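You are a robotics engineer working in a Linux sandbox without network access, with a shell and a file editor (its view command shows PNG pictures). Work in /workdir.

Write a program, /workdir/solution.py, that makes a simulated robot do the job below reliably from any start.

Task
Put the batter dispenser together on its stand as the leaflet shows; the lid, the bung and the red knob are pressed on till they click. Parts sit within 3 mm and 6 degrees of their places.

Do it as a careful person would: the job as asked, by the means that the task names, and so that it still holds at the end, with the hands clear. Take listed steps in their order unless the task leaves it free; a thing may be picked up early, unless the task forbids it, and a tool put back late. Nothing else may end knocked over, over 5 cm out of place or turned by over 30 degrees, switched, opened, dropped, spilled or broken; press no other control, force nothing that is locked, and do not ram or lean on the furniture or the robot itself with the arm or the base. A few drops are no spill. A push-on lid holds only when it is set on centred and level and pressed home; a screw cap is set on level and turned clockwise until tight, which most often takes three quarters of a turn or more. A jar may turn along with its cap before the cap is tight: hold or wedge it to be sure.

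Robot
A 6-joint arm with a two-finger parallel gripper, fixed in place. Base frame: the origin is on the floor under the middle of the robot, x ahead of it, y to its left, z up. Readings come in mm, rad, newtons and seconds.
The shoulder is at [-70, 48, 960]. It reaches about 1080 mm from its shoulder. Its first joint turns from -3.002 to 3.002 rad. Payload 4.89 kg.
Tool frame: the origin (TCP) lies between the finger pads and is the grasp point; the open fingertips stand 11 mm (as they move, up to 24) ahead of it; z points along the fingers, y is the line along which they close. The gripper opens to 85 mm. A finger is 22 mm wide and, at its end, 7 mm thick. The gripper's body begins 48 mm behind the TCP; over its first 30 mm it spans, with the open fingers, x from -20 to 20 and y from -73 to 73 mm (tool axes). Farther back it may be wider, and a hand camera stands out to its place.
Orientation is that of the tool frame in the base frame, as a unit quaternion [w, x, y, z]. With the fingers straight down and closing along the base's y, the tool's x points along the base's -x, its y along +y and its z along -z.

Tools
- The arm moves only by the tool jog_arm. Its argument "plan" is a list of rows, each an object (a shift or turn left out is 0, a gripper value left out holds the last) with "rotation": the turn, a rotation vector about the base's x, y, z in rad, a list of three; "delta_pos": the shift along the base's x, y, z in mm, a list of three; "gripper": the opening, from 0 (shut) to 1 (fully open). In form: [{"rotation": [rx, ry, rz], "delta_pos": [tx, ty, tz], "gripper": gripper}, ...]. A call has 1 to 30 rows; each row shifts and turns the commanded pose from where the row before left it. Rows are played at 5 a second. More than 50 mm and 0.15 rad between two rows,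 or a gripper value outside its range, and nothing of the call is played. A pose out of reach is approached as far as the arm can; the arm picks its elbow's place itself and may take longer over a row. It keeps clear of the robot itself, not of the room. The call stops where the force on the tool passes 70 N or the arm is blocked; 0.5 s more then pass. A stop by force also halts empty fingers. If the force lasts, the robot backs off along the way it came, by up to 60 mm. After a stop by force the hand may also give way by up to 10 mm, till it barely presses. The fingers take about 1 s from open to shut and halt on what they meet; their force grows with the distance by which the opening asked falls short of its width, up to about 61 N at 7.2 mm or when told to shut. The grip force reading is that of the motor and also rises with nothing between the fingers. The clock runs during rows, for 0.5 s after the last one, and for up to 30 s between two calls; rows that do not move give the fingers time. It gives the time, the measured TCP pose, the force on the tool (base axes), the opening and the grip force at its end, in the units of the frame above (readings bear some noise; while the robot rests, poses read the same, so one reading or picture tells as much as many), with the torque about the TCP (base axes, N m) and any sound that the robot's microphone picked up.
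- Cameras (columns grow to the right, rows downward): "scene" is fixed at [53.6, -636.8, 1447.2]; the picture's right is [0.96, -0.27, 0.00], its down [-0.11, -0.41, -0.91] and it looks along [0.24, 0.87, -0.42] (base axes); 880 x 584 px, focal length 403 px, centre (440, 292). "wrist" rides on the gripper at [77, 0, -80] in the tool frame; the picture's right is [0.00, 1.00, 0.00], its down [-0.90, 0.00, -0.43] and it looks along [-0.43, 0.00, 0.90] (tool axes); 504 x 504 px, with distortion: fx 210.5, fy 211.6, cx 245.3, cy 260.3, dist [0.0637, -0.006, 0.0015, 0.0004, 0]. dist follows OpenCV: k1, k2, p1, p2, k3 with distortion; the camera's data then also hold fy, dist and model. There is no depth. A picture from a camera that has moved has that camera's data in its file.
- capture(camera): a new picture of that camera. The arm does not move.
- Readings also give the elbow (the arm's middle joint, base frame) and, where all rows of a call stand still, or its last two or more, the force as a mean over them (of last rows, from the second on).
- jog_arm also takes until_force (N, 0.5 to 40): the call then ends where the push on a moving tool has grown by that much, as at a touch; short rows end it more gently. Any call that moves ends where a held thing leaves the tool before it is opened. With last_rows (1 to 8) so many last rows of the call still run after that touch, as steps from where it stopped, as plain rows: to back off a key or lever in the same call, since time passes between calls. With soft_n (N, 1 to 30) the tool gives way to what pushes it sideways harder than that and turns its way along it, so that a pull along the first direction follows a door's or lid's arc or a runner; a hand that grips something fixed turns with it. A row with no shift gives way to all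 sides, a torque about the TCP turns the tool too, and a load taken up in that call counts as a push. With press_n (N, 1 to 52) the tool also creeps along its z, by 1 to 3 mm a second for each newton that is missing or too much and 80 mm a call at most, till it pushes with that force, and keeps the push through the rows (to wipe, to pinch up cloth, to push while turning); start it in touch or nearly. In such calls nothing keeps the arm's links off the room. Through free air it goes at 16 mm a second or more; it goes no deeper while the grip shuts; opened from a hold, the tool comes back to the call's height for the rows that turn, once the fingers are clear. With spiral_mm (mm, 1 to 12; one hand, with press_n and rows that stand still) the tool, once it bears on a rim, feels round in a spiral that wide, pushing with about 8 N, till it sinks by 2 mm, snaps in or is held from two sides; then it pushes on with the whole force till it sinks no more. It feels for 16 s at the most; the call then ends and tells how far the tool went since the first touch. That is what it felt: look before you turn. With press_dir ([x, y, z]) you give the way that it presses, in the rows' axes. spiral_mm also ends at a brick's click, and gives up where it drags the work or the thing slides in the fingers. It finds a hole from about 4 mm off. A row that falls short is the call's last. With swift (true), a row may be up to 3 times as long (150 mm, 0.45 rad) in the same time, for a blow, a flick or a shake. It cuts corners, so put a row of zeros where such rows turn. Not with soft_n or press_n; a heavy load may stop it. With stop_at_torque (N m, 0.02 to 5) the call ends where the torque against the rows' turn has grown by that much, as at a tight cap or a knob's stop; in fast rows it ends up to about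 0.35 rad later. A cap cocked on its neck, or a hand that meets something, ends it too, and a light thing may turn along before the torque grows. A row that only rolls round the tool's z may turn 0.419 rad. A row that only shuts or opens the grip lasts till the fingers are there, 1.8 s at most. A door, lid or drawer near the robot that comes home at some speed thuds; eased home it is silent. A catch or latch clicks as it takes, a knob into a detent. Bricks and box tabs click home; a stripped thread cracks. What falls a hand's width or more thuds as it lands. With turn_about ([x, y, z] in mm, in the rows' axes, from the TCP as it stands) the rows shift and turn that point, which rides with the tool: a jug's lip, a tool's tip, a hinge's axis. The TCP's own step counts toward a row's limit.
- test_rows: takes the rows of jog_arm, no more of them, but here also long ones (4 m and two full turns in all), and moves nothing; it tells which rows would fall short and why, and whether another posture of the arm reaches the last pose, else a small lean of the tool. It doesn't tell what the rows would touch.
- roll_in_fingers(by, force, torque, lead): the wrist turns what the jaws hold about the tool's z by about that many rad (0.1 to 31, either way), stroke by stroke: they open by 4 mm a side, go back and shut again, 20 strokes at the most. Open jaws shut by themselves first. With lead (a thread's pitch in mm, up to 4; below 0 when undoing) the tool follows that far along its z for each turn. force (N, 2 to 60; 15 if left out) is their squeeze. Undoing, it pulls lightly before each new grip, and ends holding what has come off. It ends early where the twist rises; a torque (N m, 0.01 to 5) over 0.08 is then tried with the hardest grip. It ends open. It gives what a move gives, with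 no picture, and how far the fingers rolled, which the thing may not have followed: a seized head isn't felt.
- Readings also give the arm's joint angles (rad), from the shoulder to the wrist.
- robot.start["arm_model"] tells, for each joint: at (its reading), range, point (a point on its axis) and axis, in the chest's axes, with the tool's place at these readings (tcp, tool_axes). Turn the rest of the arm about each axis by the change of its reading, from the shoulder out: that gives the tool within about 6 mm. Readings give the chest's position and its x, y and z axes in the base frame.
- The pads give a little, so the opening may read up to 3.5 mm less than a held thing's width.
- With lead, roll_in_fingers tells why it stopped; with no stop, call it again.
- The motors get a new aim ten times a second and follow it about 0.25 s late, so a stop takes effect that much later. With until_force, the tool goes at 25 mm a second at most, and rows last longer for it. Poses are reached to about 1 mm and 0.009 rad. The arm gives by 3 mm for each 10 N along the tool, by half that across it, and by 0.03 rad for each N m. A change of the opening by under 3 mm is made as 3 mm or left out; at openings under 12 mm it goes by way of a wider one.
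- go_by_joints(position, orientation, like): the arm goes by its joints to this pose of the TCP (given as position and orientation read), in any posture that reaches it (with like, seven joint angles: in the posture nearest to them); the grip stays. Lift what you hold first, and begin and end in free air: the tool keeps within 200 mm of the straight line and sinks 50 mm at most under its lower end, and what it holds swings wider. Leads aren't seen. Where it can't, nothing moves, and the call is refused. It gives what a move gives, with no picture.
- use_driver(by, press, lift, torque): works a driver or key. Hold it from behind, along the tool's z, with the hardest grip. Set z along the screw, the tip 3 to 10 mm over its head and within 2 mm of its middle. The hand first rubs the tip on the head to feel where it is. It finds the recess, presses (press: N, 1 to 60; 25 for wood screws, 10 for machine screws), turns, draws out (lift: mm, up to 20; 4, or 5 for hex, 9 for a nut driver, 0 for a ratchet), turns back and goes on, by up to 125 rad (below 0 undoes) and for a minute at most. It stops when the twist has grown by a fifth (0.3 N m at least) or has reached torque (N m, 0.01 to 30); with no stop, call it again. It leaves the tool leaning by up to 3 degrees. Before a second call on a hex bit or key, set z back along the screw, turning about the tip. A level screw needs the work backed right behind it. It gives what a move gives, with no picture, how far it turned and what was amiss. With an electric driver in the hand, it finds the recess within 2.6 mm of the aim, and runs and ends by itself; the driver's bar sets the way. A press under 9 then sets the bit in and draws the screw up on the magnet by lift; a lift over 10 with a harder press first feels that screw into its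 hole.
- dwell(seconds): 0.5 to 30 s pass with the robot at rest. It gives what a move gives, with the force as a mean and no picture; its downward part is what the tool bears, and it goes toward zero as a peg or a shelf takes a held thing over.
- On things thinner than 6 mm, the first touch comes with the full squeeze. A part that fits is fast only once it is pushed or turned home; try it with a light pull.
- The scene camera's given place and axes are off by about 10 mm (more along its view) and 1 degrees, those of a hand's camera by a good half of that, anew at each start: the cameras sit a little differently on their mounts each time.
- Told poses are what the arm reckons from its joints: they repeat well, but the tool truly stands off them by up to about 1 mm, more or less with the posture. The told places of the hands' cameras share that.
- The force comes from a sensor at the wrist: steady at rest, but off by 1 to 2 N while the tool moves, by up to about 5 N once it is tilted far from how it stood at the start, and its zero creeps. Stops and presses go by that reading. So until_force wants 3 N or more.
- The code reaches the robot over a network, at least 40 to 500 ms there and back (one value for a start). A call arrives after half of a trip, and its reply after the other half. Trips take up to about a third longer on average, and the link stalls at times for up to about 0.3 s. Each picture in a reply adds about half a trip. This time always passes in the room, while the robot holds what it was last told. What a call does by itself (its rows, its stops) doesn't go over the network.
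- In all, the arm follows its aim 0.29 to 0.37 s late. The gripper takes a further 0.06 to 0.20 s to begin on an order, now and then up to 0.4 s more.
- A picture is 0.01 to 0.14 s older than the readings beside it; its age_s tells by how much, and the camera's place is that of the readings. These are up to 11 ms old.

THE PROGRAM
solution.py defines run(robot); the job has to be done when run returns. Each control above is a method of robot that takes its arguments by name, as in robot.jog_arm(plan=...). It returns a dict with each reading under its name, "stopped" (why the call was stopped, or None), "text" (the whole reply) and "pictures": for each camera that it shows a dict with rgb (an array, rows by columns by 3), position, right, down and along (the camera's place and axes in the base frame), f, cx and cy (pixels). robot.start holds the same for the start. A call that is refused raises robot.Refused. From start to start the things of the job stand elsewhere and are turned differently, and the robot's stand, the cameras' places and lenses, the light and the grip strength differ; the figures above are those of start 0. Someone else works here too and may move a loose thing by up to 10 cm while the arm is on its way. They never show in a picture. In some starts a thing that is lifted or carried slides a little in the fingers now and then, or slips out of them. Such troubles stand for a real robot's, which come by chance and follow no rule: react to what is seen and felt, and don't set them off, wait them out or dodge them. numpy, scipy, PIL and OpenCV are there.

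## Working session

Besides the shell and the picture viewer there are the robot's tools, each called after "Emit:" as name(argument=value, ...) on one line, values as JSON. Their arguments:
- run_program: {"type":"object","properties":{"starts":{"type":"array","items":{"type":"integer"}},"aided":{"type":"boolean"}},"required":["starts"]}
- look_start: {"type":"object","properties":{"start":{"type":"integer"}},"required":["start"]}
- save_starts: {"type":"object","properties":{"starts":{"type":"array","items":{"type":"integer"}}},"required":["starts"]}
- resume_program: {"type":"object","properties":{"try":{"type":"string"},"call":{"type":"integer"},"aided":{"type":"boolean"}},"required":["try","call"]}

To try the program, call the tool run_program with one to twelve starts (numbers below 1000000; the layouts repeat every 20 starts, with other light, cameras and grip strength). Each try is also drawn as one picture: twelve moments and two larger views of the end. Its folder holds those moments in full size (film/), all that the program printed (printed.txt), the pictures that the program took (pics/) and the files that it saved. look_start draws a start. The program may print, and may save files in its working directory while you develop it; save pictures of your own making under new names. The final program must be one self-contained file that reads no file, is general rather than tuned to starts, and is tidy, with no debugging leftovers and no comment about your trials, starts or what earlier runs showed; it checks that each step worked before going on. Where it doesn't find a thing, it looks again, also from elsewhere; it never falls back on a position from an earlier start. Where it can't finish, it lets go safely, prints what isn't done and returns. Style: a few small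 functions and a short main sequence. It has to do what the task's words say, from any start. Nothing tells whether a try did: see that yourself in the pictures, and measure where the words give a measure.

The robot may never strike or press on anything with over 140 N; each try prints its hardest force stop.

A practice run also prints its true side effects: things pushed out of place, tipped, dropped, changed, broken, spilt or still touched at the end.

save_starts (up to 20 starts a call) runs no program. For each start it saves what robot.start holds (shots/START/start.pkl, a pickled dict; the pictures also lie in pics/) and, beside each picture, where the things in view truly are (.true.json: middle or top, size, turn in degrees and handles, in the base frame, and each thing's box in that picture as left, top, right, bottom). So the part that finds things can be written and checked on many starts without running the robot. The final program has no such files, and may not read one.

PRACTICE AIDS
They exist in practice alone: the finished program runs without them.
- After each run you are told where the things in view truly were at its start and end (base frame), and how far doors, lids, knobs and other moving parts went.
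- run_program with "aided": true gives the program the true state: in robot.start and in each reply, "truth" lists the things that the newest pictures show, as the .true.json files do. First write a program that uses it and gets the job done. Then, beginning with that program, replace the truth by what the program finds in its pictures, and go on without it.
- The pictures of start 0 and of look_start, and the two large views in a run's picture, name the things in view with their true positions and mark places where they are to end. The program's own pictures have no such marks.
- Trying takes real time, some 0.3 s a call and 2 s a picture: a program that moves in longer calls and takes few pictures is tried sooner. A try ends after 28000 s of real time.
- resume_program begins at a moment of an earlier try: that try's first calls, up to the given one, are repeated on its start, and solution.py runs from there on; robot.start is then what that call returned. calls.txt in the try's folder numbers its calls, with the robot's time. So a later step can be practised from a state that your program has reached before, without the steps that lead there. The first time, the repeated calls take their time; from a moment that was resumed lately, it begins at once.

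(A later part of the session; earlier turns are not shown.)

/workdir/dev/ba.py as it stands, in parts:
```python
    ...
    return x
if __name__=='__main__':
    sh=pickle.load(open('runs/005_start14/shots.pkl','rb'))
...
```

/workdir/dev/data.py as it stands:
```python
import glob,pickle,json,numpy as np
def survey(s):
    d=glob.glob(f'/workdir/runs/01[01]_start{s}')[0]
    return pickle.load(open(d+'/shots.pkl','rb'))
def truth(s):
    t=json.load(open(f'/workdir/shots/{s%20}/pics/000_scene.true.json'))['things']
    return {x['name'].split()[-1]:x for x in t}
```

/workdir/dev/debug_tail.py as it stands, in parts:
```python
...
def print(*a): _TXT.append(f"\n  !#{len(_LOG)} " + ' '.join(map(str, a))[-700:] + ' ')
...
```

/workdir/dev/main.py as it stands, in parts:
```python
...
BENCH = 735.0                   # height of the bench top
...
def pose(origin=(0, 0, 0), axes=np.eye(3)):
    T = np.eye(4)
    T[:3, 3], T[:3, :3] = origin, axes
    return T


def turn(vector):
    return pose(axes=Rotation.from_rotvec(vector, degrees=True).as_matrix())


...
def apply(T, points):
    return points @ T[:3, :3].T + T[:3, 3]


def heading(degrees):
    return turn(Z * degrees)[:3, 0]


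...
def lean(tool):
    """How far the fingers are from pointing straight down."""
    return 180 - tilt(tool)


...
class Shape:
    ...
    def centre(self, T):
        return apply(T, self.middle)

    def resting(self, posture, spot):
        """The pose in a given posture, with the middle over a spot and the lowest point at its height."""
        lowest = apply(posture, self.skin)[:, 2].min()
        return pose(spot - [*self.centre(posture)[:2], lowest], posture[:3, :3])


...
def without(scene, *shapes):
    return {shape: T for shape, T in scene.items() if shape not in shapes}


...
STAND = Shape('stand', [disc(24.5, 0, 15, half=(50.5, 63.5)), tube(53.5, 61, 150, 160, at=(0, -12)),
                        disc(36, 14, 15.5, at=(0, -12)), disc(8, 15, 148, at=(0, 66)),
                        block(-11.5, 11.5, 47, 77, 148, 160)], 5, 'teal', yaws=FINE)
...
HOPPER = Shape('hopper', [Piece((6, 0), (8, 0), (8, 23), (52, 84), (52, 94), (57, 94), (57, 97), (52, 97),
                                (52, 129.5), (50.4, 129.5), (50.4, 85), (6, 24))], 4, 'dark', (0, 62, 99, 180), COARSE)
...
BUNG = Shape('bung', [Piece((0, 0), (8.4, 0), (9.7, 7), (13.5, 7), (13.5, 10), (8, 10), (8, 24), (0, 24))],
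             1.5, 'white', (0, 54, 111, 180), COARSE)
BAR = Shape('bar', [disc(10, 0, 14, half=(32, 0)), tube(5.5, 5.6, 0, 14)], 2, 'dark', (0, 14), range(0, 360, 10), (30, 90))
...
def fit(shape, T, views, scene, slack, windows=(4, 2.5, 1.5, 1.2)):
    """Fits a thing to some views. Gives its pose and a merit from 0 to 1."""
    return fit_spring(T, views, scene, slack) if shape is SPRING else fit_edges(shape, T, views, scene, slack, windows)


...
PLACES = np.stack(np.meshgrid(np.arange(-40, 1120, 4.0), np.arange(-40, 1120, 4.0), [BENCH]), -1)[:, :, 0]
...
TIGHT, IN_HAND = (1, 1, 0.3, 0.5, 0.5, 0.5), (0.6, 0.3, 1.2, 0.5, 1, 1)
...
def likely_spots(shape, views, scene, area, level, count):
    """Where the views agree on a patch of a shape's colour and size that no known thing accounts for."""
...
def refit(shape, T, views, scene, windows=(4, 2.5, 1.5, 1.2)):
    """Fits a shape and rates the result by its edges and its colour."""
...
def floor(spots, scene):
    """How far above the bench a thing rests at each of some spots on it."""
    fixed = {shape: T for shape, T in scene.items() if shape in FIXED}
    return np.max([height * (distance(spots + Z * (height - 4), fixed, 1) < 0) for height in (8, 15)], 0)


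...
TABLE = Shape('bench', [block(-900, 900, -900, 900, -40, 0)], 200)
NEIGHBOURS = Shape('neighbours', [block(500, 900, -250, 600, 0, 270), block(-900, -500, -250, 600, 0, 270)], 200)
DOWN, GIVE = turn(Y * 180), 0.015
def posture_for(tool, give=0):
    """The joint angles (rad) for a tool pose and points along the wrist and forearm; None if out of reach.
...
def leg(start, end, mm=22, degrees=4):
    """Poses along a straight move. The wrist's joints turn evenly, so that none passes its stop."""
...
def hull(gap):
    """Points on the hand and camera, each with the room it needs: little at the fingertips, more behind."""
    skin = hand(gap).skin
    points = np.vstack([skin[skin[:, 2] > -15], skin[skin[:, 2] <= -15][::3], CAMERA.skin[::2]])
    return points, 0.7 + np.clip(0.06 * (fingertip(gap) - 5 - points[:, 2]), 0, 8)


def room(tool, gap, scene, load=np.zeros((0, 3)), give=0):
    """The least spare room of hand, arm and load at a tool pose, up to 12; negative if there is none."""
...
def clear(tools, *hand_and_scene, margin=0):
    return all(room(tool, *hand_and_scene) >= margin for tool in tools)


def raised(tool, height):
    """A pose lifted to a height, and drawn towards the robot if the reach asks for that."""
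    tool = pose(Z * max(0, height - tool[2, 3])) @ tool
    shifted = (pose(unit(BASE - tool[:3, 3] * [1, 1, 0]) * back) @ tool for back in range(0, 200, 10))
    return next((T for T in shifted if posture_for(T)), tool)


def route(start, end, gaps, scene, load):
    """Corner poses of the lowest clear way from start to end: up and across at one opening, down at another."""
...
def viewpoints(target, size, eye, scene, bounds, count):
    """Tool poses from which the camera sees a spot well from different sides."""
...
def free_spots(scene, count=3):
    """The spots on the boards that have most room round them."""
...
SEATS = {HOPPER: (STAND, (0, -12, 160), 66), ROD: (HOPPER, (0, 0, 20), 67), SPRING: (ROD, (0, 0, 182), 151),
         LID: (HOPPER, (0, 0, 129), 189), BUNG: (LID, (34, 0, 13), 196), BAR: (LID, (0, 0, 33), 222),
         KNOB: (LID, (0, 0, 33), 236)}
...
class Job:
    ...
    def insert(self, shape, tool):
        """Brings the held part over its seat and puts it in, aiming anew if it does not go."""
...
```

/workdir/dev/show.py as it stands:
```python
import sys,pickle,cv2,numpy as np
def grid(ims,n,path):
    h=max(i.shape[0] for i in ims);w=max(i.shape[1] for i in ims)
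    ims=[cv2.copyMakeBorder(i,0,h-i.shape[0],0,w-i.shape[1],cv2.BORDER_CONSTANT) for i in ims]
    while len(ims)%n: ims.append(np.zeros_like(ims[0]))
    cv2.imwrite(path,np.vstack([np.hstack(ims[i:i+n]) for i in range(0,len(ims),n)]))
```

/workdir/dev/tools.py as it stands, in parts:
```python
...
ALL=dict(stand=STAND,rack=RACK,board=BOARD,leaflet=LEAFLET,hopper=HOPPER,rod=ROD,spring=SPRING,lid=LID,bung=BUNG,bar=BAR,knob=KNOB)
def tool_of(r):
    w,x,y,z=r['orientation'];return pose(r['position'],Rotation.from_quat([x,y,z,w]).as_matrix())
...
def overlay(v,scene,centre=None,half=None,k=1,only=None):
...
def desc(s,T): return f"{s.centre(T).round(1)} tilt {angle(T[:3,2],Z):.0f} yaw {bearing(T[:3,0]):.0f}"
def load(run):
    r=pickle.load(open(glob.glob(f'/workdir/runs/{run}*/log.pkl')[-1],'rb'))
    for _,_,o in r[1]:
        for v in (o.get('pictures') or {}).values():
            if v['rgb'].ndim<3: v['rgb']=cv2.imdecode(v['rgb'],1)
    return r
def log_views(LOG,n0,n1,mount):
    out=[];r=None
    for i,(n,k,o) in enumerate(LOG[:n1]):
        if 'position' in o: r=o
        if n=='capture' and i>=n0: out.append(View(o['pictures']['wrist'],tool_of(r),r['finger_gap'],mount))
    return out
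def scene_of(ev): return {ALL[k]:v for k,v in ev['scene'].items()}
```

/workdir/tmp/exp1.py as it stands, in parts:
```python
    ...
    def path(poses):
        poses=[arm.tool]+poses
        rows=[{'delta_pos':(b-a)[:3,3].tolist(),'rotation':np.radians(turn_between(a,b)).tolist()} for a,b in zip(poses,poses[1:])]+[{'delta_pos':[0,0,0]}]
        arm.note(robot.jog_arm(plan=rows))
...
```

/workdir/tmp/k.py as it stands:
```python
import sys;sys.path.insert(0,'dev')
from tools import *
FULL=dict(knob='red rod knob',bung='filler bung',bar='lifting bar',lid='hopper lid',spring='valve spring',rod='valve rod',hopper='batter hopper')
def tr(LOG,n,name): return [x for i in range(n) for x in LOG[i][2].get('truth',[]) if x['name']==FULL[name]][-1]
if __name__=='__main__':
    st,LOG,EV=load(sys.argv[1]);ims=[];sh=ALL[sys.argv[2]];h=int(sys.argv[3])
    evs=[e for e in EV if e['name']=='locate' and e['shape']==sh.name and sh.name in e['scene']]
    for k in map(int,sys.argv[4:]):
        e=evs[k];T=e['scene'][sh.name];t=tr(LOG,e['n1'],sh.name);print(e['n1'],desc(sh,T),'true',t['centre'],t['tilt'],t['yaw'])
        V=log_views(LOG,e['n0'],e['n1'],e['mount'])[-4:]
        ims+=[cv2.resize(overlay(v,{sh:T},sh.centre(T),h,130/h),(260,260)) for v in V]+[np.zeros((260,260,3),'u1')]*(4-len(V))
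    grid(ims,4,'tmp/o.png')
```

Emit:
run_program(starts=[163,165,171,176,178,172,169,173], aided=true)

```text
start 163: the program ran to its end; ended at 1980 s after 745 calls; force stops 0; side effects: dispenser lid was dropped, not set down; picture: runs/028_start163/film.png
truly, at the start (base frame, mm): dispenser stand middle [581.0, 535.0, 815.0], turned 121.0 degrees; batter hopper middle [429.0, 711.0, 814.0], turned -42.0 degrees; valve rod middle [387.0, 581.0, 834.0], turned -42.0 degrees; valve spring middle [619.0, 266.0, 764.0], turned -5.0 degrees; lifting bar middle [379.0, 642.0, 750.0], turned -41.0 degrees; hopper lid middle [781.0, 319.0, 759.0], turned 100.0 degrees; filler bung middle [686.0, 250.0, 755.0], turned -49.0 degrees; red rod knob middle [592.0, 334.0, 756.0], turned -76.0 degrees; grey prep board middle [400.0, 671.0, 789.0], turned -42.0 degrees
truly, at the end (base frame, mm): dispenser stand middle [581.0, 535.0, 815.0], turned 121.0 degrees; batter hopper middle [592.0, 542.0, 866.0], turned -149.0 degrees; valve rod middle [591.0, 542.0, 893.0], turned -82.0 degrees; valve spring middle [282.0, 643.0, 764.0], turned 166.0 degrees; lifting bar middle [513.0, 705.0, 750.0], turned 126.0 degrees; hopper lid middle [723.0, 369.0, 759.0], turned 117.0 degrees; filler bung middle [655.0, 622.0, 747.0], turned 78.0 degrees; red rod knob middle [592.0, 333.0, 756.0], turned -76.0 degrees; leaflet middle [775.0, 733.0, 868.0], turned -47.0 degrees; grey prep board middle [400.0, 671.0, 789.0], turned -42.0 degrees
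!#745 Not in place: bar, knob

start 165: the program ran to its end; ended at 3140 s after 1181 calls; force stops 0; side effects: dispenser knob on the floor; dispenser lid was dropped, not set down; picture: runs/028_start165/film.png
truly, at the start (base frame, mm): dispenser stand middle [568.0, 490.0, 815.0], turned -53.0 degrees; batter hopper middle [409.0, 639.0, 814.0], turned -42.0 degrees; valve rod middle [365.0, 509.0, 834.0], turned -42.0 degrees; valve spring middle [707.0, 364.0, 764.0], turned -167.0 degrees; lifting bar middle [294.0, 568.0, 750.0], turned 28.0 degrees; hopper lid middle [831.0, 257.0, 758.0], turned -163.0 degrees; filler bung middle [636.0, 211.0, 755.0], turned -143.0 degrees; red rod knob middle [577.0, 383.0, 750.0], turned 109.0 degrees; grey prep board middle [379.0, 599.0, 789.0], turned -42.0 degrees
truly, at the end (base frame, mm): dispenser stand middle [568.0, 490.0, 815.0], turned -53.0 degrees; batter hopper middle [558.0, 483.0, 866.0], turned -135.0 degrees; valve rod middle [558.0, 484.0, 893.0], turned 175.0 degrees; valve spring middle [703.0, 339.0, 764.0], turned 15.0 degrees; lifting bar middle [408.0, 639.0, 750.0], turned -8.0 degrees; hopper lid middle [753.0, 225.0, 759.0], turned -54.0 degrees; filler bung middle [343.0, 534.0, 755.0], turned -109.0 degrees; grey prep board middle [723.0, 299.0, 749.0], turned -38.0 degrees
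!#1181 The dispenser is put together.

start 171: the program ran to its end; ended at 486 s after 162 calls; force stops 0; side effects: none; picture: runs/028_start171/film.png
truly, at the start (base frame, mm): dispenser stand middle [513.0, 486.0, 815.0], turned -130.0 degrees; batter hopper middle [330.0, 637.0, 814.0], turned -39.0 degrees; valve rod middle [295.0, 505.0, 834.0], turned -39.0 degrees; valve spring middle [588.0, 337.0, 764.0], turned 123.0 degrees; lifting bar middle [178.0, 560.0, 750.0], turned -76.0 degrees; hopper lid middle [720.0, 234.0, 759.0], turned -47.0 degrees; filler bung middle [656.0, 299.0, 755.0], turned 105.0 degrees; red rod knob middle [622.0, 375.0, 756.0], turned 116.0 degrees; grey prep board middle [303.0, 595.0, 789.0], turned -39.0 degrees
truly, at the end (base frame, mm): dispenser stand middle [513.0, 486.0, 815.0], turned -130.0 degrees; batter hopper middle [357.0, 418.0, 800.0], turned 62.0 degrees; valve rod middle [294.0, 506.0, 834.0], turned -39.0 degrees; valve spring middle [588.0, 337.0, 764.0], turned 123.0 degrees; lifting bar middle [178.0, 560.0, 750.0], turned -76.0 degrees; hopper lid middle [720.0, 234.0, 759.0], turned -47.0 degrees; filler bung middle [656.0, 299.0, 755.0], turned 105.0 degrees; red rod knob middle [622.0, 375.0, 756.0], turned 116.0 degrees; leaflet middle [742.0, 710.0, 868.0], turned -62.0 degrees; grey prep board middle [635.0, 281.0, 749.0], turned -44.0 degrees
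!#162 Not in place: hopper, rod, spring, lid, bung, bar, knob

start 176: the program ran to its end; ended at 3073 s after 1065 calls; force stops 0; side effects: dispenser knob on the floor; dispenser lid was dropped, not set down; picture: runs/028_start176/film.png
truly, at the start (base frame, mm): dispenser stand middle [513.0, 558.0, 815.0], turned -46.0 degrees; batter hopper middle [344.0, 692.0, 814.0], turned -48.0 degrees; valve rod middle [288.0, 567.0, 834.0], turned -48.0 degrees; valve spring middle [505.0, 321.0, 764.0], turned -99.0 degrees; lifting bar middle [234.0, 640.0, 750.0], turned 22.0 degrees; hopper lid middle [665.0, 454.0, 759.0], turned -79.0 degrees; filler bung middle [671.0, 230.0, 748.0], turned -169.0 degrees; red rod knob middle [573.0, 339.0, 756.0], turned -36.0 degrees; grey prep board middle [643.0, 361.0, 749.0], turned -45.0 degrees
truly, at the end (base frame, mm): dispenser stand middle [513.0, 558.0, 815.0], turned -46.0 degrees; batter hopper middle [504.0, 549.0, 866.0], turned 98.0 degrees; valve rod middle [504.0, 549.0, 893.0], turned 120.0 degrees; valve spring middle [700.0, 318.0, 764.0], turned -81.0 degrees; lifting bar middle [376.0, 737.0, 850.0], turned -47.0 degrees; hopper lid middle [680.0, 440.0, 759.0], turned -39.0 degrees; filler bung middle [447.0, 520.0, 762.0], turned 137.0 degrees; red rod knob middle [525.0, -296.0, 14.0], turned 97.0 degrees; leaflet middle [665.0, 776.0, 868.0], turned -42.0 degrees; grey prep board middle [644.0, 361.0, 749.0], turned -45.0 degrees; grey prep board middle [311.0, 655.0, 789.0], turned -48.0 degrees
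!#1065 The dispenser is put together.

start 178: the program ran to its end; ended at 2325 s after 862 calls; force stops 0; side effects: dispenser bung on the floor; dispenser knob on the floor; dispenser lid was dropped, not set down; picture: runs/028_start178/film.png
truly, at the start (base frame, mm): dispenser stand middle [576.0, 534.0, 815.0], turned -143.0 degrees; batter hopper middle [425.0, 720.0, 814.0], turned -44.0 degrees; valve rod middle [378.0, 592.0, 834.0], turned -44.0 degrees; valve spring middle [738.0, 272.0, 764.0], turned 23.0 degrees; lifting bar middle [252.0, 680.0, 750.0], turned 160.0 degrees; hopper lid middle [732.0, 426.0, 759.0], turned 114.0 degrees; filler bung middle [631.0, 291.0, 755.0], turned -63.0 degrees; red rod knob middle [829.0, 351.0, 756.0], turned -129.0 degrees
truly, at the end (base frame, mm): dispenser stand middle [576.0, 534.0, 815.0], turned -143.0 degrees; batter hopper middle [569.0, 544.0, 866.0], turned 91.0 degrees; valve rod middle [569.0, 543.0, 893.0], turned -134.0 degrees; valve spring middle [801.0, 280.0, 747.0], turned 33.0 degrees; lifting bar middle [452.0, 736.0, 753.0], turned 108.0 degrees; hopper lid middle [692.0, 234.0, 758.0], turned -143.0 degrees; filler bung middle [340.0, 85.0, 12.0], turned -7.0 degrees; red rod knob middle [-61.0, 292.0, 14.0], turned -60.0 degrees; grey prep board middle [714.0, 360.0, 749.0], turned -45.0 degrees
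!#862 The dispenser is put together.

start 172: the program ran to its end; ended at 4088 s after 1650 calls; force stops 0; side effects: dispenser lid was dropped, not set down; picture: runs/028_start172/film.png
truly, at the start (base frame, mm): dispenser stand middle [489.0, 679.0, 815.0], turned -47.0 degrees; batter hopper middle [333.0, 814.0, 814.0], turned -46.0 degrees; valve rod middle [282.0, 688.0, 834.0], turned -46.0 degrees; valve spring middle [480.0, 464.0, 764.0], turned 124.0 degrees; lifting bar middle [224.0, 658.0, 748.0], turned 163.0 degrees; hopper lid middle [617.0, 530.0, 759.0], turned -25.0 degrees; filler bung middle [642.0, 397.0, 755.0], turned -116.0 degrees; red rod knob middle [541.0, 357.0, 756.0], turned 65.0 degrees; grey prep board middle [301.0, 776.0, 789.0], turned -46.0 degrees
truly, at the end (base frame, mm): dispenser stand middle [489.0, 679.0, 815.0], turned -47.0 degrees; batter hopper middle [480.0, 672.0, 866.0], turned -145.0 degrees; valve rod middle [480.0, 672.0, 894.0], turned -88.0 degrees; valve spring middle [181.0, 756.0, 764.0], turned 53.0 degrees; lifting bar middle [344.0, 807.0, 750.0], turned 136.0 degrees; hopper lid middle [616.0, 510.0, 759.0], turned -54.0 degrees; filler bung middle [485.0, 592.0, 762.0], turned 9.0 degrees; red rod knob middle [456.0, 771.0, 751.0], turned 30.0 degrees; leaflet middle [618.0, 892.0, 868.0], turned -33.0 degrees; grey prep board middle [301.0, 776.0, 789.0], turned -46.0 degrees
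!#1650 The dispenser is put together.

start 169: the program ran to its end; ended at 4358 s after 1542 calls; force stops 0; side effects: dispenser lid was dropped, not set down; picture: runs/028_start169/film.png
truly, at the start (base frame, mm): dispenser stand middle [525.0, 527.0, 815.0], turned -46.0 degrees; batter hopper middle [392.0, 684.0, 814.0], turned -43.0 degrees; valve rod middle [347.0, 555.0, 834.0], turned -43.0 degrees; valve spring middle [705.0, 271.0, 764.0], turned 13.0 degrees; lifting bar middle [226.0, 612.0, 750.0], turned -1.0 degrees; hopper lid middle [657.0, 429.0, 759.0], turned -39.0 degrees; filler bung middle [645.0, 184.0, 755.0], turned 80.0 degrees; red rod knob middle [773.0, 230.0, 749.0], turned 177.0 degrees; grey prep board middle [362.0, 644.0, 789.0], turned -43.0 degrees
truly, at the end (base frame, mm): dispenser stand middle [525.0, 528.0, 815.0], turned -46.0 degrees; batter hopper middle [516.0, 519.0, 866.0], turned 22.0 degrees; valve rod middle [516.0, 519.0, 893.0], turned -113.0 degrees; valve spring middle [832.0, 133.0, 743.0], turned 167.0 degrees; lifting bar middle [489.0, 628.0, 757.0], turned -43.0 degrees; hopper lid middle [703.0, 401.0, 759.0], turned -52.0 degrees; filler bung middle [664.0, 204.0, 755.0], turned -70.0 degrees; red rod knob middle [495.0, 566.0, 764.0], turned 36.0 degrees; leaflet middle [721.0, 715.0, 868.0], turned -52.0 degrees; grey prep board middle [670.0, 326.0, 749.0], turned -38.0 degrees; grey prep board middle [362.0, 644.0, 789.0], turned -43.0 degrees
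!#1542 The dispenser is put together.

start 173: the program ran to its end; ended at 3431 s after 1236 calls; force stops 1, the hardest at 70 N; side effects: dispenser knob on the floor; picture: runs/028_start173/film.png
truly, at the start (base frame, mm): dispenser stand middle [499.0, 621.0, 815.0], turned -46.0 degrees; batter hopper middle [348.0, 782.0, 814.0], turned -41.0 degrees; valve rod middle [307.0, 652.0, 834.0], turned -41.0 degrees; valve spring middle [538.0, 465.0, 764.0], turned -54.0 degrees; lifting bar middle [249.0, 683.0, 750.0], turned 14.0 degrees; hopper lid middle [725.0, 442.0, 759.0], turned -51.0 degrees; filler bung middle [579.0, 386.0, 755.0], turned -49.0 degrees; red rod knob middle [714.0, 277.0, 749.0], turned -178.0 degrees; grey prep board middle [641.0, 441.0, 749.0], turned -43.0 degrees
truly, at the end (base frame, mm): dispenser stand middle [499.0, 621.0, 815.0], turned -46.0 degrees; batter hopper middle [491.0, 613.0, 866.0], turned 152.0 degrees; valve rod middle [491.0, 613.0, 893.0], turned -28.0 degrees; valve spring middle [606.0, 475.0, 764.0], turned -16.0 degrees; lifting bar middle [438.0, 693.0, 742.0], turned 44.0 degrees; hopper lid middle [469.0, 391.0, 751.0], turned 121.0 degrees; filler bung middle [507.0, 600.0, 764.0], turned 102.0 degrees; red rod knob middle [112.0, 276.0, 14.0], turned 99.0 degrees; wooden crank knob middle [990.0, 226.0, 753.0], turned -45.0 degrees
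!#1236 The dispenser is put together.
```

```bash
cd /workdir; cat > tmp/dr.py <<'E'
import sys;sys.path.insert(0,'dev');sys.path.insert(0,'tmp')
from tools import *
rows={}
for f in sorted(glob.glob(f'runs/{sys.argv[1]}*/drops.pkl')):
    for d in pickle.load(open(f,'rb')):
        t=d.get('true');B=d['B']
        if not t: continue
        c=apply(inv(B),np.array(t['centre']));sh=ALL[d['shape']];sc={ALL[k]:v for k,v in d['scene'].items()}
        ring=apply(B,d['at']*[1,1,0])+np.array([heading(a)*(norm(sh.half[:2])*.72+1) for a in range(0,360,30)])
        fl=floor(ring,sc);surf='edge' if np.ptp(fl) else 'board' if fl[0] else 'wood'
        res=d['result'] or '?'
        rows.setdefault(d['shape'],[]).append(f"{surf[0]}{norm((c-d['at'])[:2]):.0f}/t{t['tilt']}"+('' if res=='ok' else f"[{f[14:17]} {res.replace('the '+sh.name,'')[:12]} {c.round().astype(int).tolist()} from {d['at'].round().astype(int).tolist()}]".replace(', ',',')))
for k,v in rows.items(): print(k,len(v),' '.join(v),'\n')
E
python tmp/dr.py 028; for s in 171 163; do tail -n 12 runs/028_start$s/dbg.txt | cut -c1-330; done; grep -o '<#[0-9]* stop[^>]*force[^>]*>' runs/028_start173/dbg.txt
```

```text
spring 28 b21/t90 b72/t101 b1/t180 b21/t90 b30/t90 w51/t90 b41/t90 w56/t68 b59/t90 b15/t90 b1/t0 b27/t90 b1/t0 b4/t0 w44/t60 e2/t0 b111/t90 b1/t180 b40/t90 e24/t103 b2/t0 e34/t90 b1/t0 w84/t90 b21/t90 b0/t180 b30/t90 e206/t90 

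lid 25 e22/t0 e8/t0 b7/t0 e13/t0 b7/t0 e5/t0 e3/t5 e1/t5 e36/t15 e4/t0 b3/t0 b20/t0 e9/t7 b27/t0 e17/t0 e5/t0 e85/t180[173 no way to ta [135,-189,16] from [138,-104,197]] e1/t0 e1/t0 e6/t0 e21/t8 e1/t0 e1/t0 e1/t5 e2/t12 

bung 14 e143/t0[163 no clear way [-10,114,11] from [119,53,280]] w100/t53 e290/t111 e318/t53[165 no way to ta [-187,-21,23] from [130,0,237]] w98/t0 e59/t53 w173/t111 w316/t180 e175/t111 w58/t111 e171/t111 e164/t111 e96/t53[173  was not fou [21,-10,29] from [116,-22,267]] w180/t111[176  was not fou [-24,-72,26] from [116,41,268]] 

bar 16 b2/t0 e52/t90 e67/t91 b21/t180[165 no way to ta [-219,7,16] from [-227,-12,292]] b34/t90 e53/t180 b42/t90[169 the fingers  [-97,45,21] from [-139,54,279]] b47/t90 b11/t0 b22/t180[172 no way to ta [-193,-16,14] from [-171,-15,180]] e13/t0 e74/t0 e54/t6 e31/t0[173 no way to ta [-93,11,7] from [-122,22,222]] e1/t0[176  was not fou [-221,44,114] from [-220,43,231]] b55/t90[178 no way to ta [-231,56,17] from [-203,8,158]] 

knob 12 e878/t138[165 floor [-434,-625,-720] from [123,53,198]] w209/t99 w81/t99 e27/t180 w171/t99[169  was not fou [-49,6,28] from [121,-11,282]] w174/t99 w44/t163 w219/t144[172 no way to ta [-89,40,15] from [130,35,209]] b100/t138 e458/t180[173 floor [-47,-516,-721] from [121,-90,167]] b185/t99 e672/t138[178 floor [-280,-621,-722] from [151,-106,276]] 


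hopper#21: loc(t0/0 e0.5 m68) P(0 L0 w3+14) h72(slid 6.7 e1.1) <thud> <#40 stopped in row 5: the held thing left the tool; th> 
  !#40 the arm stopped on its way (stopped in row 5: the held thing left the tool; the commanded pose is now the measured one) review spot(hopper m22) spot(hopper m19) spot(hopper m23) 
  !#162 the hopper was not found 
  !#162 Not in place: hopper, rod, spring, lid, bung, bar, knob t=486.0 cpu=139 
  !#549 no clear way review 
  !#573 no clear way review 
  !#589 no clear way review 
  !#613 no clear way 
bar: loc(t0/0 e0.5 m81 @[195,119,15]) P(0 L30 w24+14) h68 D(0 L30) h75 loc(t0/0 e0.6 m83) P(0 L0 w20+14) h65 <thud> 
  !#667 dropped review loc(t0/0 e1.2 m82 @[180,-29,15]) P(0 L8 w20+14) 
  !#701 the fingers met something on the way to the bar review loc(t0/0 e1.0 m82 @[180,-29,15]) P(0 L8 w20+14) h73(slid 1.3 e1.8) D(1 L8) 
  !#741 no clear way D(1 L8) 
  !#741 no clear way D(1 L8) 
  !#741 no clear way D(1 L8) D(1 L8) 
  !#745 no clear way 
  !#745 Not in place: bar, knob t=1980.2 cpu=231 
<#491 stopped in row 2: the force on the tool passed its>
```

```bash
cd /workdir
cat > tmp/a.py <<'E'
import sys;sys.path.insert(0,'dev');sys.path.insert(0,'tmp')
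from tools import *
from k import tr
st,LOG,EV=load('028_start171');e=[e for e in EV if e['name']=='review'][0];sc=scene_of(e)
t=tr(LOG,e['n1'],'hopper');c=np.array(t['centre']);print(t['centre'],t['tilt'],t['yaw'],apply(inv(e['bounds']['neighbours']),c).round(),'hopper' in e['scene'] and desc(HOPPER,sc[HOPPER]))
V=log_views(LOG,e['n0'],e['n1'],e['mount'])[:6];sc=without(sc,HOPPER)
area=np.unpackbits(e['area'])[:PLACES[...,0].size].reshape(PLACES.shape[:2])>0
print([(s[:2].round().tolist(),h) for s,h in likely_spots(HOPPER,V,sc,area,0,5)],area[int((c[1]+40)/4),int((c[0]+40)/4)])
R=sorted((refit(HOPPER,HOPPER.resting(turn(Z*y)@turn(Y*t['tilt']),np.r_[c[:2],BENCH]),V,sc,(10,6,4,2.5,1.5,1.2)) for y in range(0,360,20)),key=lambda r:-r[1])
T=R[0][0];print([round(r[1],2) for r in R[:3]],desc(HOPPER,T),fit(HOPPER,T,V,sc,TIGHT)[1],apply(T,Z*115).round())
grid([cv2.resize(overlay(v,{HOPPER:T},c,110,1.2),(264,264)) for v in V]+[cv2.resize(np.dstack([v.colours['dark']*255]*3).astype('u1'),(264,264)) for v in V],6,'tmp/o.png')
E
python tmp/a.py
```

```text
[357.0, 418.0, 800.0] 180 62.0 [ -66. -157.   64.] [356.3 417.6 800.7] tilt 179 yaw 180
[([248.0, 408.0], 115), ([388.0, 264.0], 115), ([560.0, 76.0], 115), ([344.0, 372.0], 115), ([196.0, 848.0], 115), ([208.0, 556.0], 55), ([316.0, 336.0], 55), ([244.0, 392.0], 55), ([412.0, 224.0], 55), ([372.0, 268.0], 55)] True
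[np.float64(0.42), np.float64(0.42), np.float64(0.4)] [356.5 417.9 801.2] tilt 179 yaw -0 0.6650805238512925 [357. 418. 751.]
```

View /workdir/tmp/o.png

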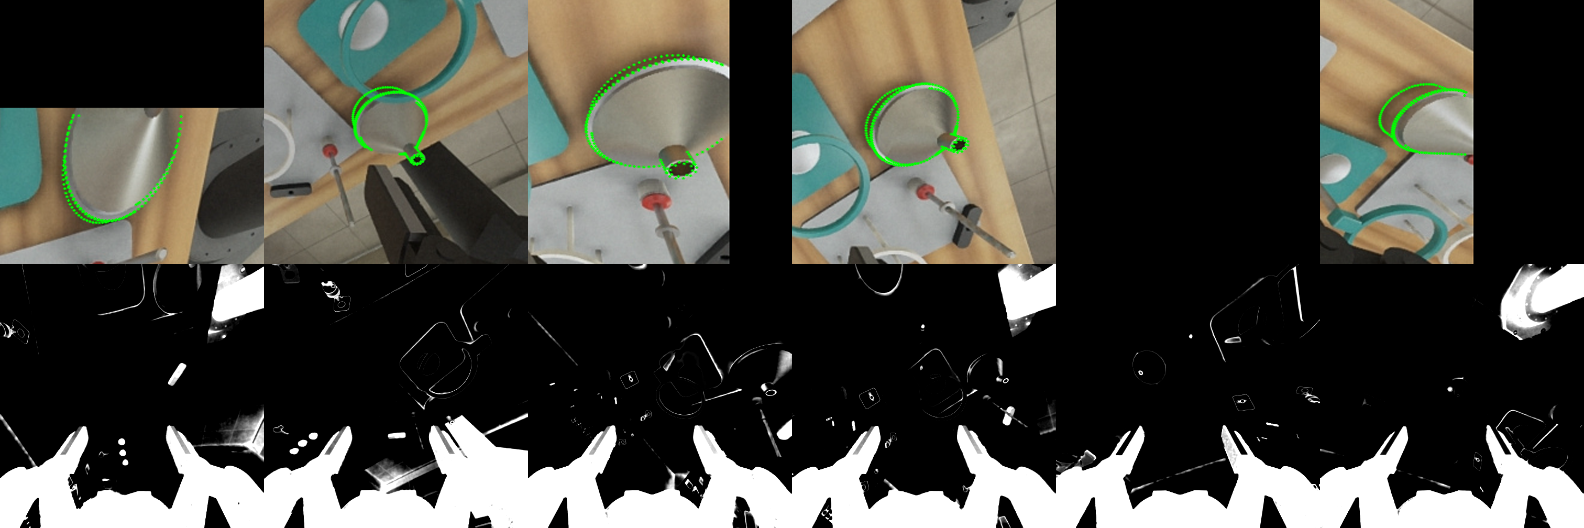

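```bash
cd /workdir && cat > tmp/cases.py <<'E'
import sys;sys.path.insert(0,'dev');sys.path.insert(0,'tmp')
from tools import *
ALL.update(bench=TABLE,neighbours=NEIGHBOURS)
def top(sc,sh,name,tools=(),size=300,half=150,path=None):
    B=sc[NEIGHBOURS];c=apply(inv(B),sh.centre(sc[sh]));im=np.full((size,size,3),255,'u1');k=size/2/half
    P=[np.c_[apply(inv(B)@T,s.skin),np.full(len(s.skin),s is sh)] for s,T in sc.items() if s not in(TABLE,NEIGHBOURS)]
    P+=[np.c_[apply(inv(B)@T,hull(g)[0]),np.full(len(hull(g)[0]),2)] for T,g in tools]
    P=np.vstack(P)
    for x,y,z,m in P[P[:,2].argsort()]:
        cv2.circle(im,(int((x-c[0])*k+size/2),int(size/2-(y-c[1])*k)),1,(0,0,255) if m==1 else (0,160,0) if m==2 else (int(min(255,z*1.3)),int(max(0,170-z*1.5)),int(max(0,170-z*3))),-1)
    cv2.putText(im,name,(4,14),0,.5,(0,0,0));return im
def cases(): return [(n,ALL[s],{ALL[k]:v for k,v in sc.items()}) for n,s,sc in pickle.load(open('tmp/cases.pkl','rb'))]
def seat_of(sh,sc): return pose(apply(sc[STAND],np.array([34*(sh is BUNG),-12,SEATS[sh][2]])),sc[STAND][:3,:3])
if __name__=='__main__':
    C=[]
    for f in sorted(glob.glob('runs/028*/drops.pkl')):
        for d in pickle.load(open(f,'rb')):
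            if d['result'] and d['result']!='ok' and 'after' in d: C.append((f[14:17]+d['shape'],d['shape'],{**d['after'],**d['bounds']}))
    st,LOG,EV=load('027_start150');e=[e for e in EV if e['name']=='locate'][-1];C.append(('150spring','spring',{**e['scene'],**e['bounds']}))
    st,LOG,EV=load('028_start171');e=[e for e in EV if e['name']=='review'][0];C.append(('171hopper','hopper',{**e['scene'],**e['bounds']}))
    pickle.dump(C,open('tmp/cases.pkl','wb'))
    grid([top(sc,sh,n) for n,sh,sc in cases()],5,'tmp/o.png')
E
python tmp/cases.py; grep -B2 -A1 '#491' runs/028_start173/dbg.txt | cut -c1-260;  grep -B1 '#549' runs/028_start163/dbg.txt | cut -c1-200; grep -A5 '^bar' runs/028_start169/dbg.txt | tail -4 | cut -c1-200
```

```text
  !#387 the fingers missed the bung review loc(t0/0 e0.2 m66 @[303,-40,20]) P(0 L0 w16+14) <thud> 
  !#418 dropped review loc(t111/111 e0.8 m67 @[-43,103,13]) P(111 L8 w27+14) 
  !#454 the fingers missed the bung review loc(t111/111 e0.8 m67 @[-44,102,12]) P(111 L8 w27+14) <#491 stopped in row 2: the force on the tool passed its> 
  !#491 the bung slipped out review 
  !#512 no clear way review loc(t110/111 e0.6 m67 @[-42,104,12]) P(110 L8 w27+14) D(110 L8) loc(t110/111 e0.5 m55) P(110 L30 w27+14) D(54 L26) loc(t52/53 e0.2 m57) P(52 L24 w16+14) D(1 L28) loc(t0/0 e0.7 m65) P(0 L0 w16+14) <thud> 
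  !#525 dropped review 
  !#549 no clear way review 
  !#921 dropped review loc(t0/180 e0.8 m67 @[-71,50,22]) P(12 L12 w23+14) h51(slid 2.1 e0.8) D(3 L0) h66(slid 2.6 e0.5) loc(t0/180 e0.8 m78) P(0 L0 w20+14) h63 
  !#989 dropped review loc(t90/90 e0.6 m61 @[-97,45,22]) P(90 L0 w14+14) 
  !#1026 the fingers missed the bar review loc(t91/90 e0.8 m60 @[-97,44,22]) P(90 L0 w14+14) 
  !#1062 the fingers met something on the way to the bar review loc(t91/90 e0.8 m62 @[-97,45,22]) P(90 L0 w14+14) 
```

View /workdir/tmp/o.png

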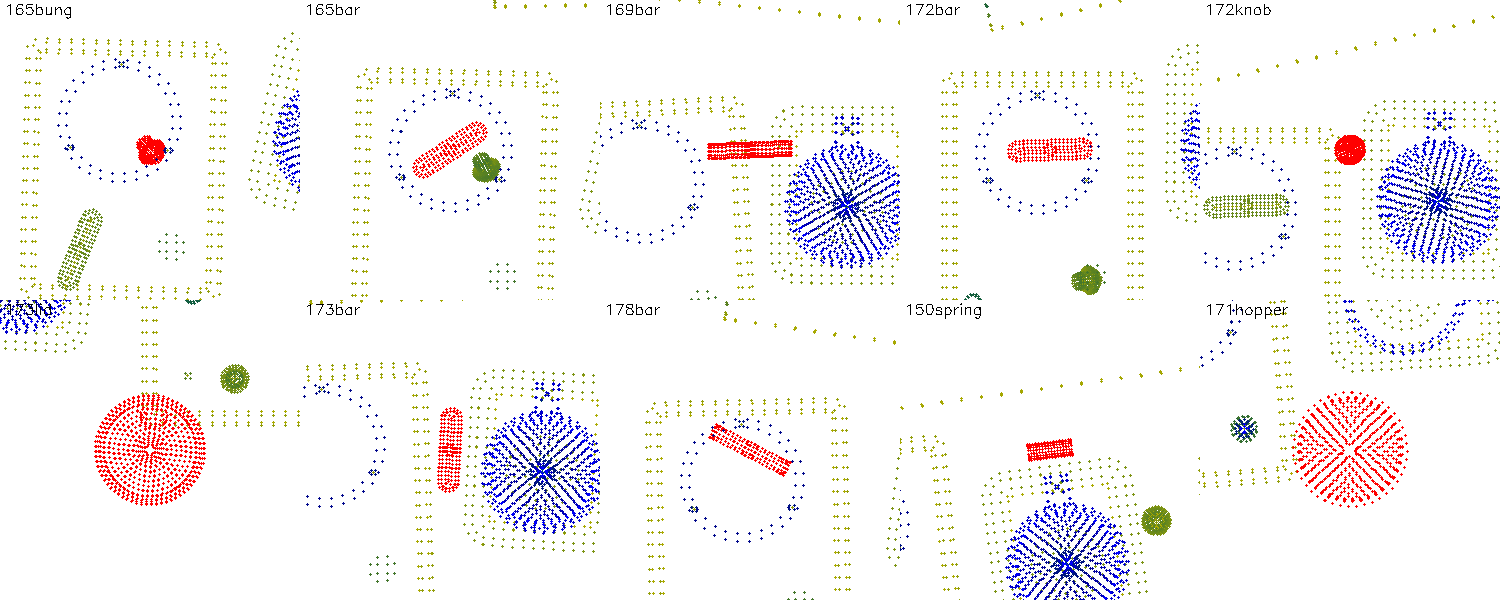

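```bash
cd /workdir && cat > tmp/a.py <<'E'
from cases import *
from k import tr
def show(LOG,S,part,rng):
    for i in rng:
        n,k,o=LOG[i]
        if 'position' in o:
            d=np.sum([r.get('delta_pos',[0,0,0]) for r in k.get('plan',[{}])],0);t=tr(LOG,i+1,part)
            print(' ',i,len(k.get('plan',[])),'d',d.round(),'at',(inv(S)@tool_of(o))[:3,3].round(1),'L',round(lean(tool_of(o))),'gap',o['finger_gap'],'F',o['wrist_force'],(o.get('stopped') or '')[:34],'|',apply(inv(S),np.array(t['centre'])).round(),t['tilt'])
ims=[]
st,LOG,EV=load('028_start173');S=scene_of(EV[-1])[STAND];show(LOG,S,'bung',[*range(449,455),*range(486,494)])
e=[e for e in EV if e['name']=='locate' and e['n1']<491][-1];sc={ALL[k]:v for k,v in {**e['scene'],**e['bounds']}.items()}
ims.append(top(sc,BUNG,'173',[(tool_of(LOG[489][2]),27)],380,150))
V=log_views(LOG,480,491,e['mount'])[-1:];ims+=[cv2.resize(overlay(v,without(sc,TABLE,NEIGHBOURS),BUNG.centre(sc[BUNG]),95,2),(380,380)) for v in V]
for run,n in (('028_start173',512),('028_start163',549),('028_start163',741)):
    st,LOG,EV=load(run);e=[e for e in EV if e['n1']<=n][-1];sc={ALL[k]:v for k,v in {**e['scene'],**e['bounds']}.items()}
    o=[l[2] for l in LOG[:n] if 'position' in l[2]][-1];T=tool_of(o)
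    print(run,n,[x['name'] for x in EV if x['n1']==n],'at',apply(inv(sc[NEIGHBOURS]),T[:3,3]).round(),'L',round(lean(T)),'gap',o['finger_gap'],'room',{s.name:round(r,1) for s,P in sc.items() if (r:=room(T,o['finger_gap'],{s:P},give=GIVE))<10},e['part'])
grid(ims,2,'tmp/o.png')
E
cd tmp && cd .. && PYTHONPATH=tmp python tmp/a.py
```

```text
Traceback (most recent call last):
  File "/workdir/tmp/a.py", line 1, in <module>
    from cases import *
  File "/workdir/tmp/cases.py", line 2, in <module>
    from tools import *
  File "/workdir/dev/tools.py", line 3, in <module>
    import main
  File "/workdir/dev/main.py", line 11, in <module>
    import cv2
ModuleNotFoundError: No module named 'cv2'
```

View /workdir/tmp/o.png

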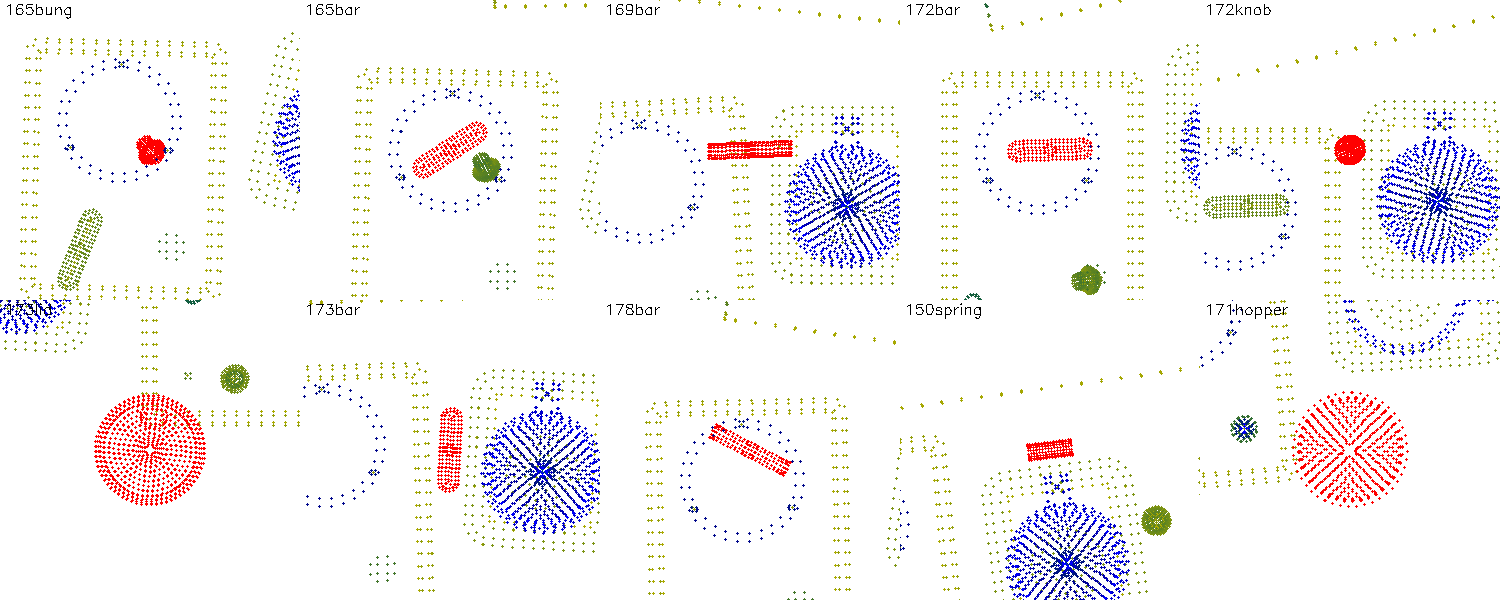

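```bash
cd /workdir && python tmp/a.py
```

```text
  450 13 d [  0.   0. -45.] at [-50.6 109.2  39.8] L 8 gap 41.2 F [-0.1, 0.3, 0.0]  | [-43. 103.  12.] 111
  451 2 d [0 0 0] at [-50.7 109.7  47.6] L 8 gap 0.0 F [-0.2, 0.3, 12.8]  | [-43. 102.  12.] 111
  452 2 d [0 0 0] at [-50.9 109.6  47.6] L 8 gap 41.2 F [0.1, 0.4, -0.9]  | [-43. 102.  12.] 111
  453 5 d [-0. -0. 37.] at [-51.  108.9  76.3] L 8 gap 41.2 F [0.1, 0.2, -0.7]  | [-43. 102.  12.] 111
  454 17 d [-390.   21.  249.] at [-335.2 -160.3  324.6] L 0 gap 41.2 F [-0.1, 0.1, -0.3]  | [-43. 102.  12.] 111
  486 2 d [0. 0. 0.] at [-55.9 113.7  83.3] L 8 gap 40.9 F [-0.1, 0.1, -0.2]  | [-43. 102.  12.] 111
  488 13 d [ -0.  -6. -44.] at [-51.7 109.8  39.2] L 8 gap 40.9 F [0.0, 0.4, 0.0]  | [-43. 102.  12.] 111
  489 2 d [0 0 0] at [-51.7 109.7  40. ] L 8 gap 22.9 F [0.9, 0.5, 2.7]  | [-43. 102.  12.] 111
  490 6 d [-0.  6. 43.] at [-53.2 110.   47.3] L 8 gap 0.0 F [-1.2, 0.8, 10.9] stopped in row 2: the force on the | [-43. 105.  12.] 111
  491 3 d [ 0.  0. 58.] at [-52.2 109.7  99.5] L 8 gap 0.0 F [0.6, 0.3, -1.2]  | [-43. 105.  12.] 111
  492 24 d [-323.  -94.  226.] at [-205.9 -189.1  324.1] L 0 gap 0.0 F [0.0, 0.4, -0.5]  | [-43. 105.  12.] 111
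  493 2 d [0 0 0] at [-205.8 -189.1  324.1] L 0 gap 84.9 F [0.0, 0.3, -0.5]  | [-43. 105.  12.] 111
028_start173 512 ['locate'] at [ 44. 131.  97.] L 43 gap 84.9 room {} None
028_start163 549 ['locate'] at [ -4. 132. 134.] L 4 gap 84.8 room {} None
028_start163 741 ['check_hold', 'pick', 'set_down', 'set_down', 'set_down', 'set_down', 'set_down'] at [-133.   65.   79.] L 8 gap 20.0 room {'stand': np.float64(8.1)} bar
```

```bash
cd /workdir && cat > tmp/a.py <<'E'
from cases import *
R=[]
for run,n in (('028_start173',512),('028_start163',549),('028_start163',741)):
    st,LOG,EV=load(run);e=[e for e in EV if e['n1']<=n][-1];sc={ALL[k]:v for k,v in {**e['scene'],**e['bounds']}.items()}
    o=[l[2] for l in LOG[:n] if 'position' in l[2]][-1];start=tool_of(o);gap=o['finger_gap'];load_=np.zeros((0,3))
    r=type('R',(),dict(start=st));job=Job(r);job.scene=without(sc,TABLE,NEIGHBOURS);job.bounds={k:sc[k] for k in(TABLE,NEIGHBOURS)}
    if e['part']:
        load_=apply(e['held'],BAR.skin[::3]);T=start@e['held']
        goals=[next(t for spot in free_spots(sc,6) for yaw in range(0,360,30) if clear([t:=BAR.resting(turn(Z*yaw)@pose(axes=T[:3,:3]),spot)@inv(e['held']),pose(Z*45)@t],gap+14,sc))];goals=[pose(Z*45)@goals[0]]
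    else:
        T=sc[BUNG];top_=max(45,apply(T,BUNG.skin)[:,2].max()-BENCH)
        goals=viewpoints(BUNG.centre(T),norm(BUNG.half),job.arm.eye,without(job.scene,BUNG),{**job.bounds,TABLE:pose(Z*top_)@sc[TABLE]},4)
    for end in goals:
        R.append((start,end,(gap,gap),sc,load_))
        try: route(*R[-1]);continue
        except Trouble: pass
        print(run,n,'end',apply(inv(sc[NEIGHBOURS]),end[:3,3]).round(),'L',round(lean(end)),'q',posture_for(start,GIVE)[0].round(1),posture_for(end)[0].round(1))
        for h in range(960,1201,60):
            up,over=raised(start,h),raised(end,h)
            def worst(p): return min((round(room(t,gap,{s:P},load_,GIVE)),s.name[:4]) for t in p for s,P in sc.items())
            print('  ',h,worst(leg(start,up)),worst(leg(up,over)+leg(pose(Z*-20)@up,pose(Z*-20)@over)[1:]),worst(leg(over,end)))
pickle.dump([(a,b,g,{s.name:T for s,T in sc.items()},l) for a,b,g,sc,l in R],open('tmp/routes.pkl','wb'))
E
python tmp/a.py
```

```text
028_start173 512 end [-73. 116. 112.] L 28 q [ 0.6  0.3  0.9 -2. ] [ 1.  -0.   2.1  1.5]
   960 (12, 'bar') (-99, 'bar') (12, 'bar')
   1020 (12, 'bar') (-99, 'bar') (12, 'bar')
   1080 (12, 'bar') (-99, 'bar') (12, 'bar')
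   1140 (12, 'bar') (-99, 'bar') (12, 'bar')
   1200 (12, 'bar') (-99, 'bar') (12, 'bar')
028_start173 512 end [-24. 123. 177.] L 3 q [ 0.6  0.3  0.9 -2. ] [ 0.8 -0.   1.5  2.2]
   960 (12, 'bar') (-99, 'bar') (12, 'bar')
   1020 (12, 'bar') (-99, 'bar') (12, 'bar')
   1080 (12, 'bar') (-99, 'bar') (12, 'bar')
   1140 (12, 'bar') (-99, 'bar') (12, 'bar')
   1200 (12, 'bar') (-99, 'bar') (12, 'bar')
028_start163 549 end [-84. 118. 112.] L 42 q [0.6 0.1 1.6 0.3] [0.9 0.2 2.3 1.8]
   960 (12, 'bar') (-99, 'bar') (12, 'bar')
   1020 (12, 'bar') (-99, 'bar') (12, 'bar')
   1080 (12, 'bar') (-99, 'bar') (12, 'bar')
   1140 (12, 'bar') (-99, 'bar') (12, 'bar')
   1200 (12, 'bar') (-99, 'bar') (12, 'bar')
028_start163 741 end [ 329. -144.   77.] L 8 q [ 0.8 -0.   1.4  1.7] [0.1 0.1 1.5 1. ]
   960 (-1, 'rack') (-6, 'rod') (12, 'benc')
   1020 (-1, 'rack') (-4, 'rod') (12, 'benc')
   1080 (-1, 'rack') (12, 'benc') (12, 'benc')
   1140 (-1, 'rack') (12, 'benc') (12, 'benc')
   1200 (-1, 'rack') (12, 'benc') (12, 'benc')
```

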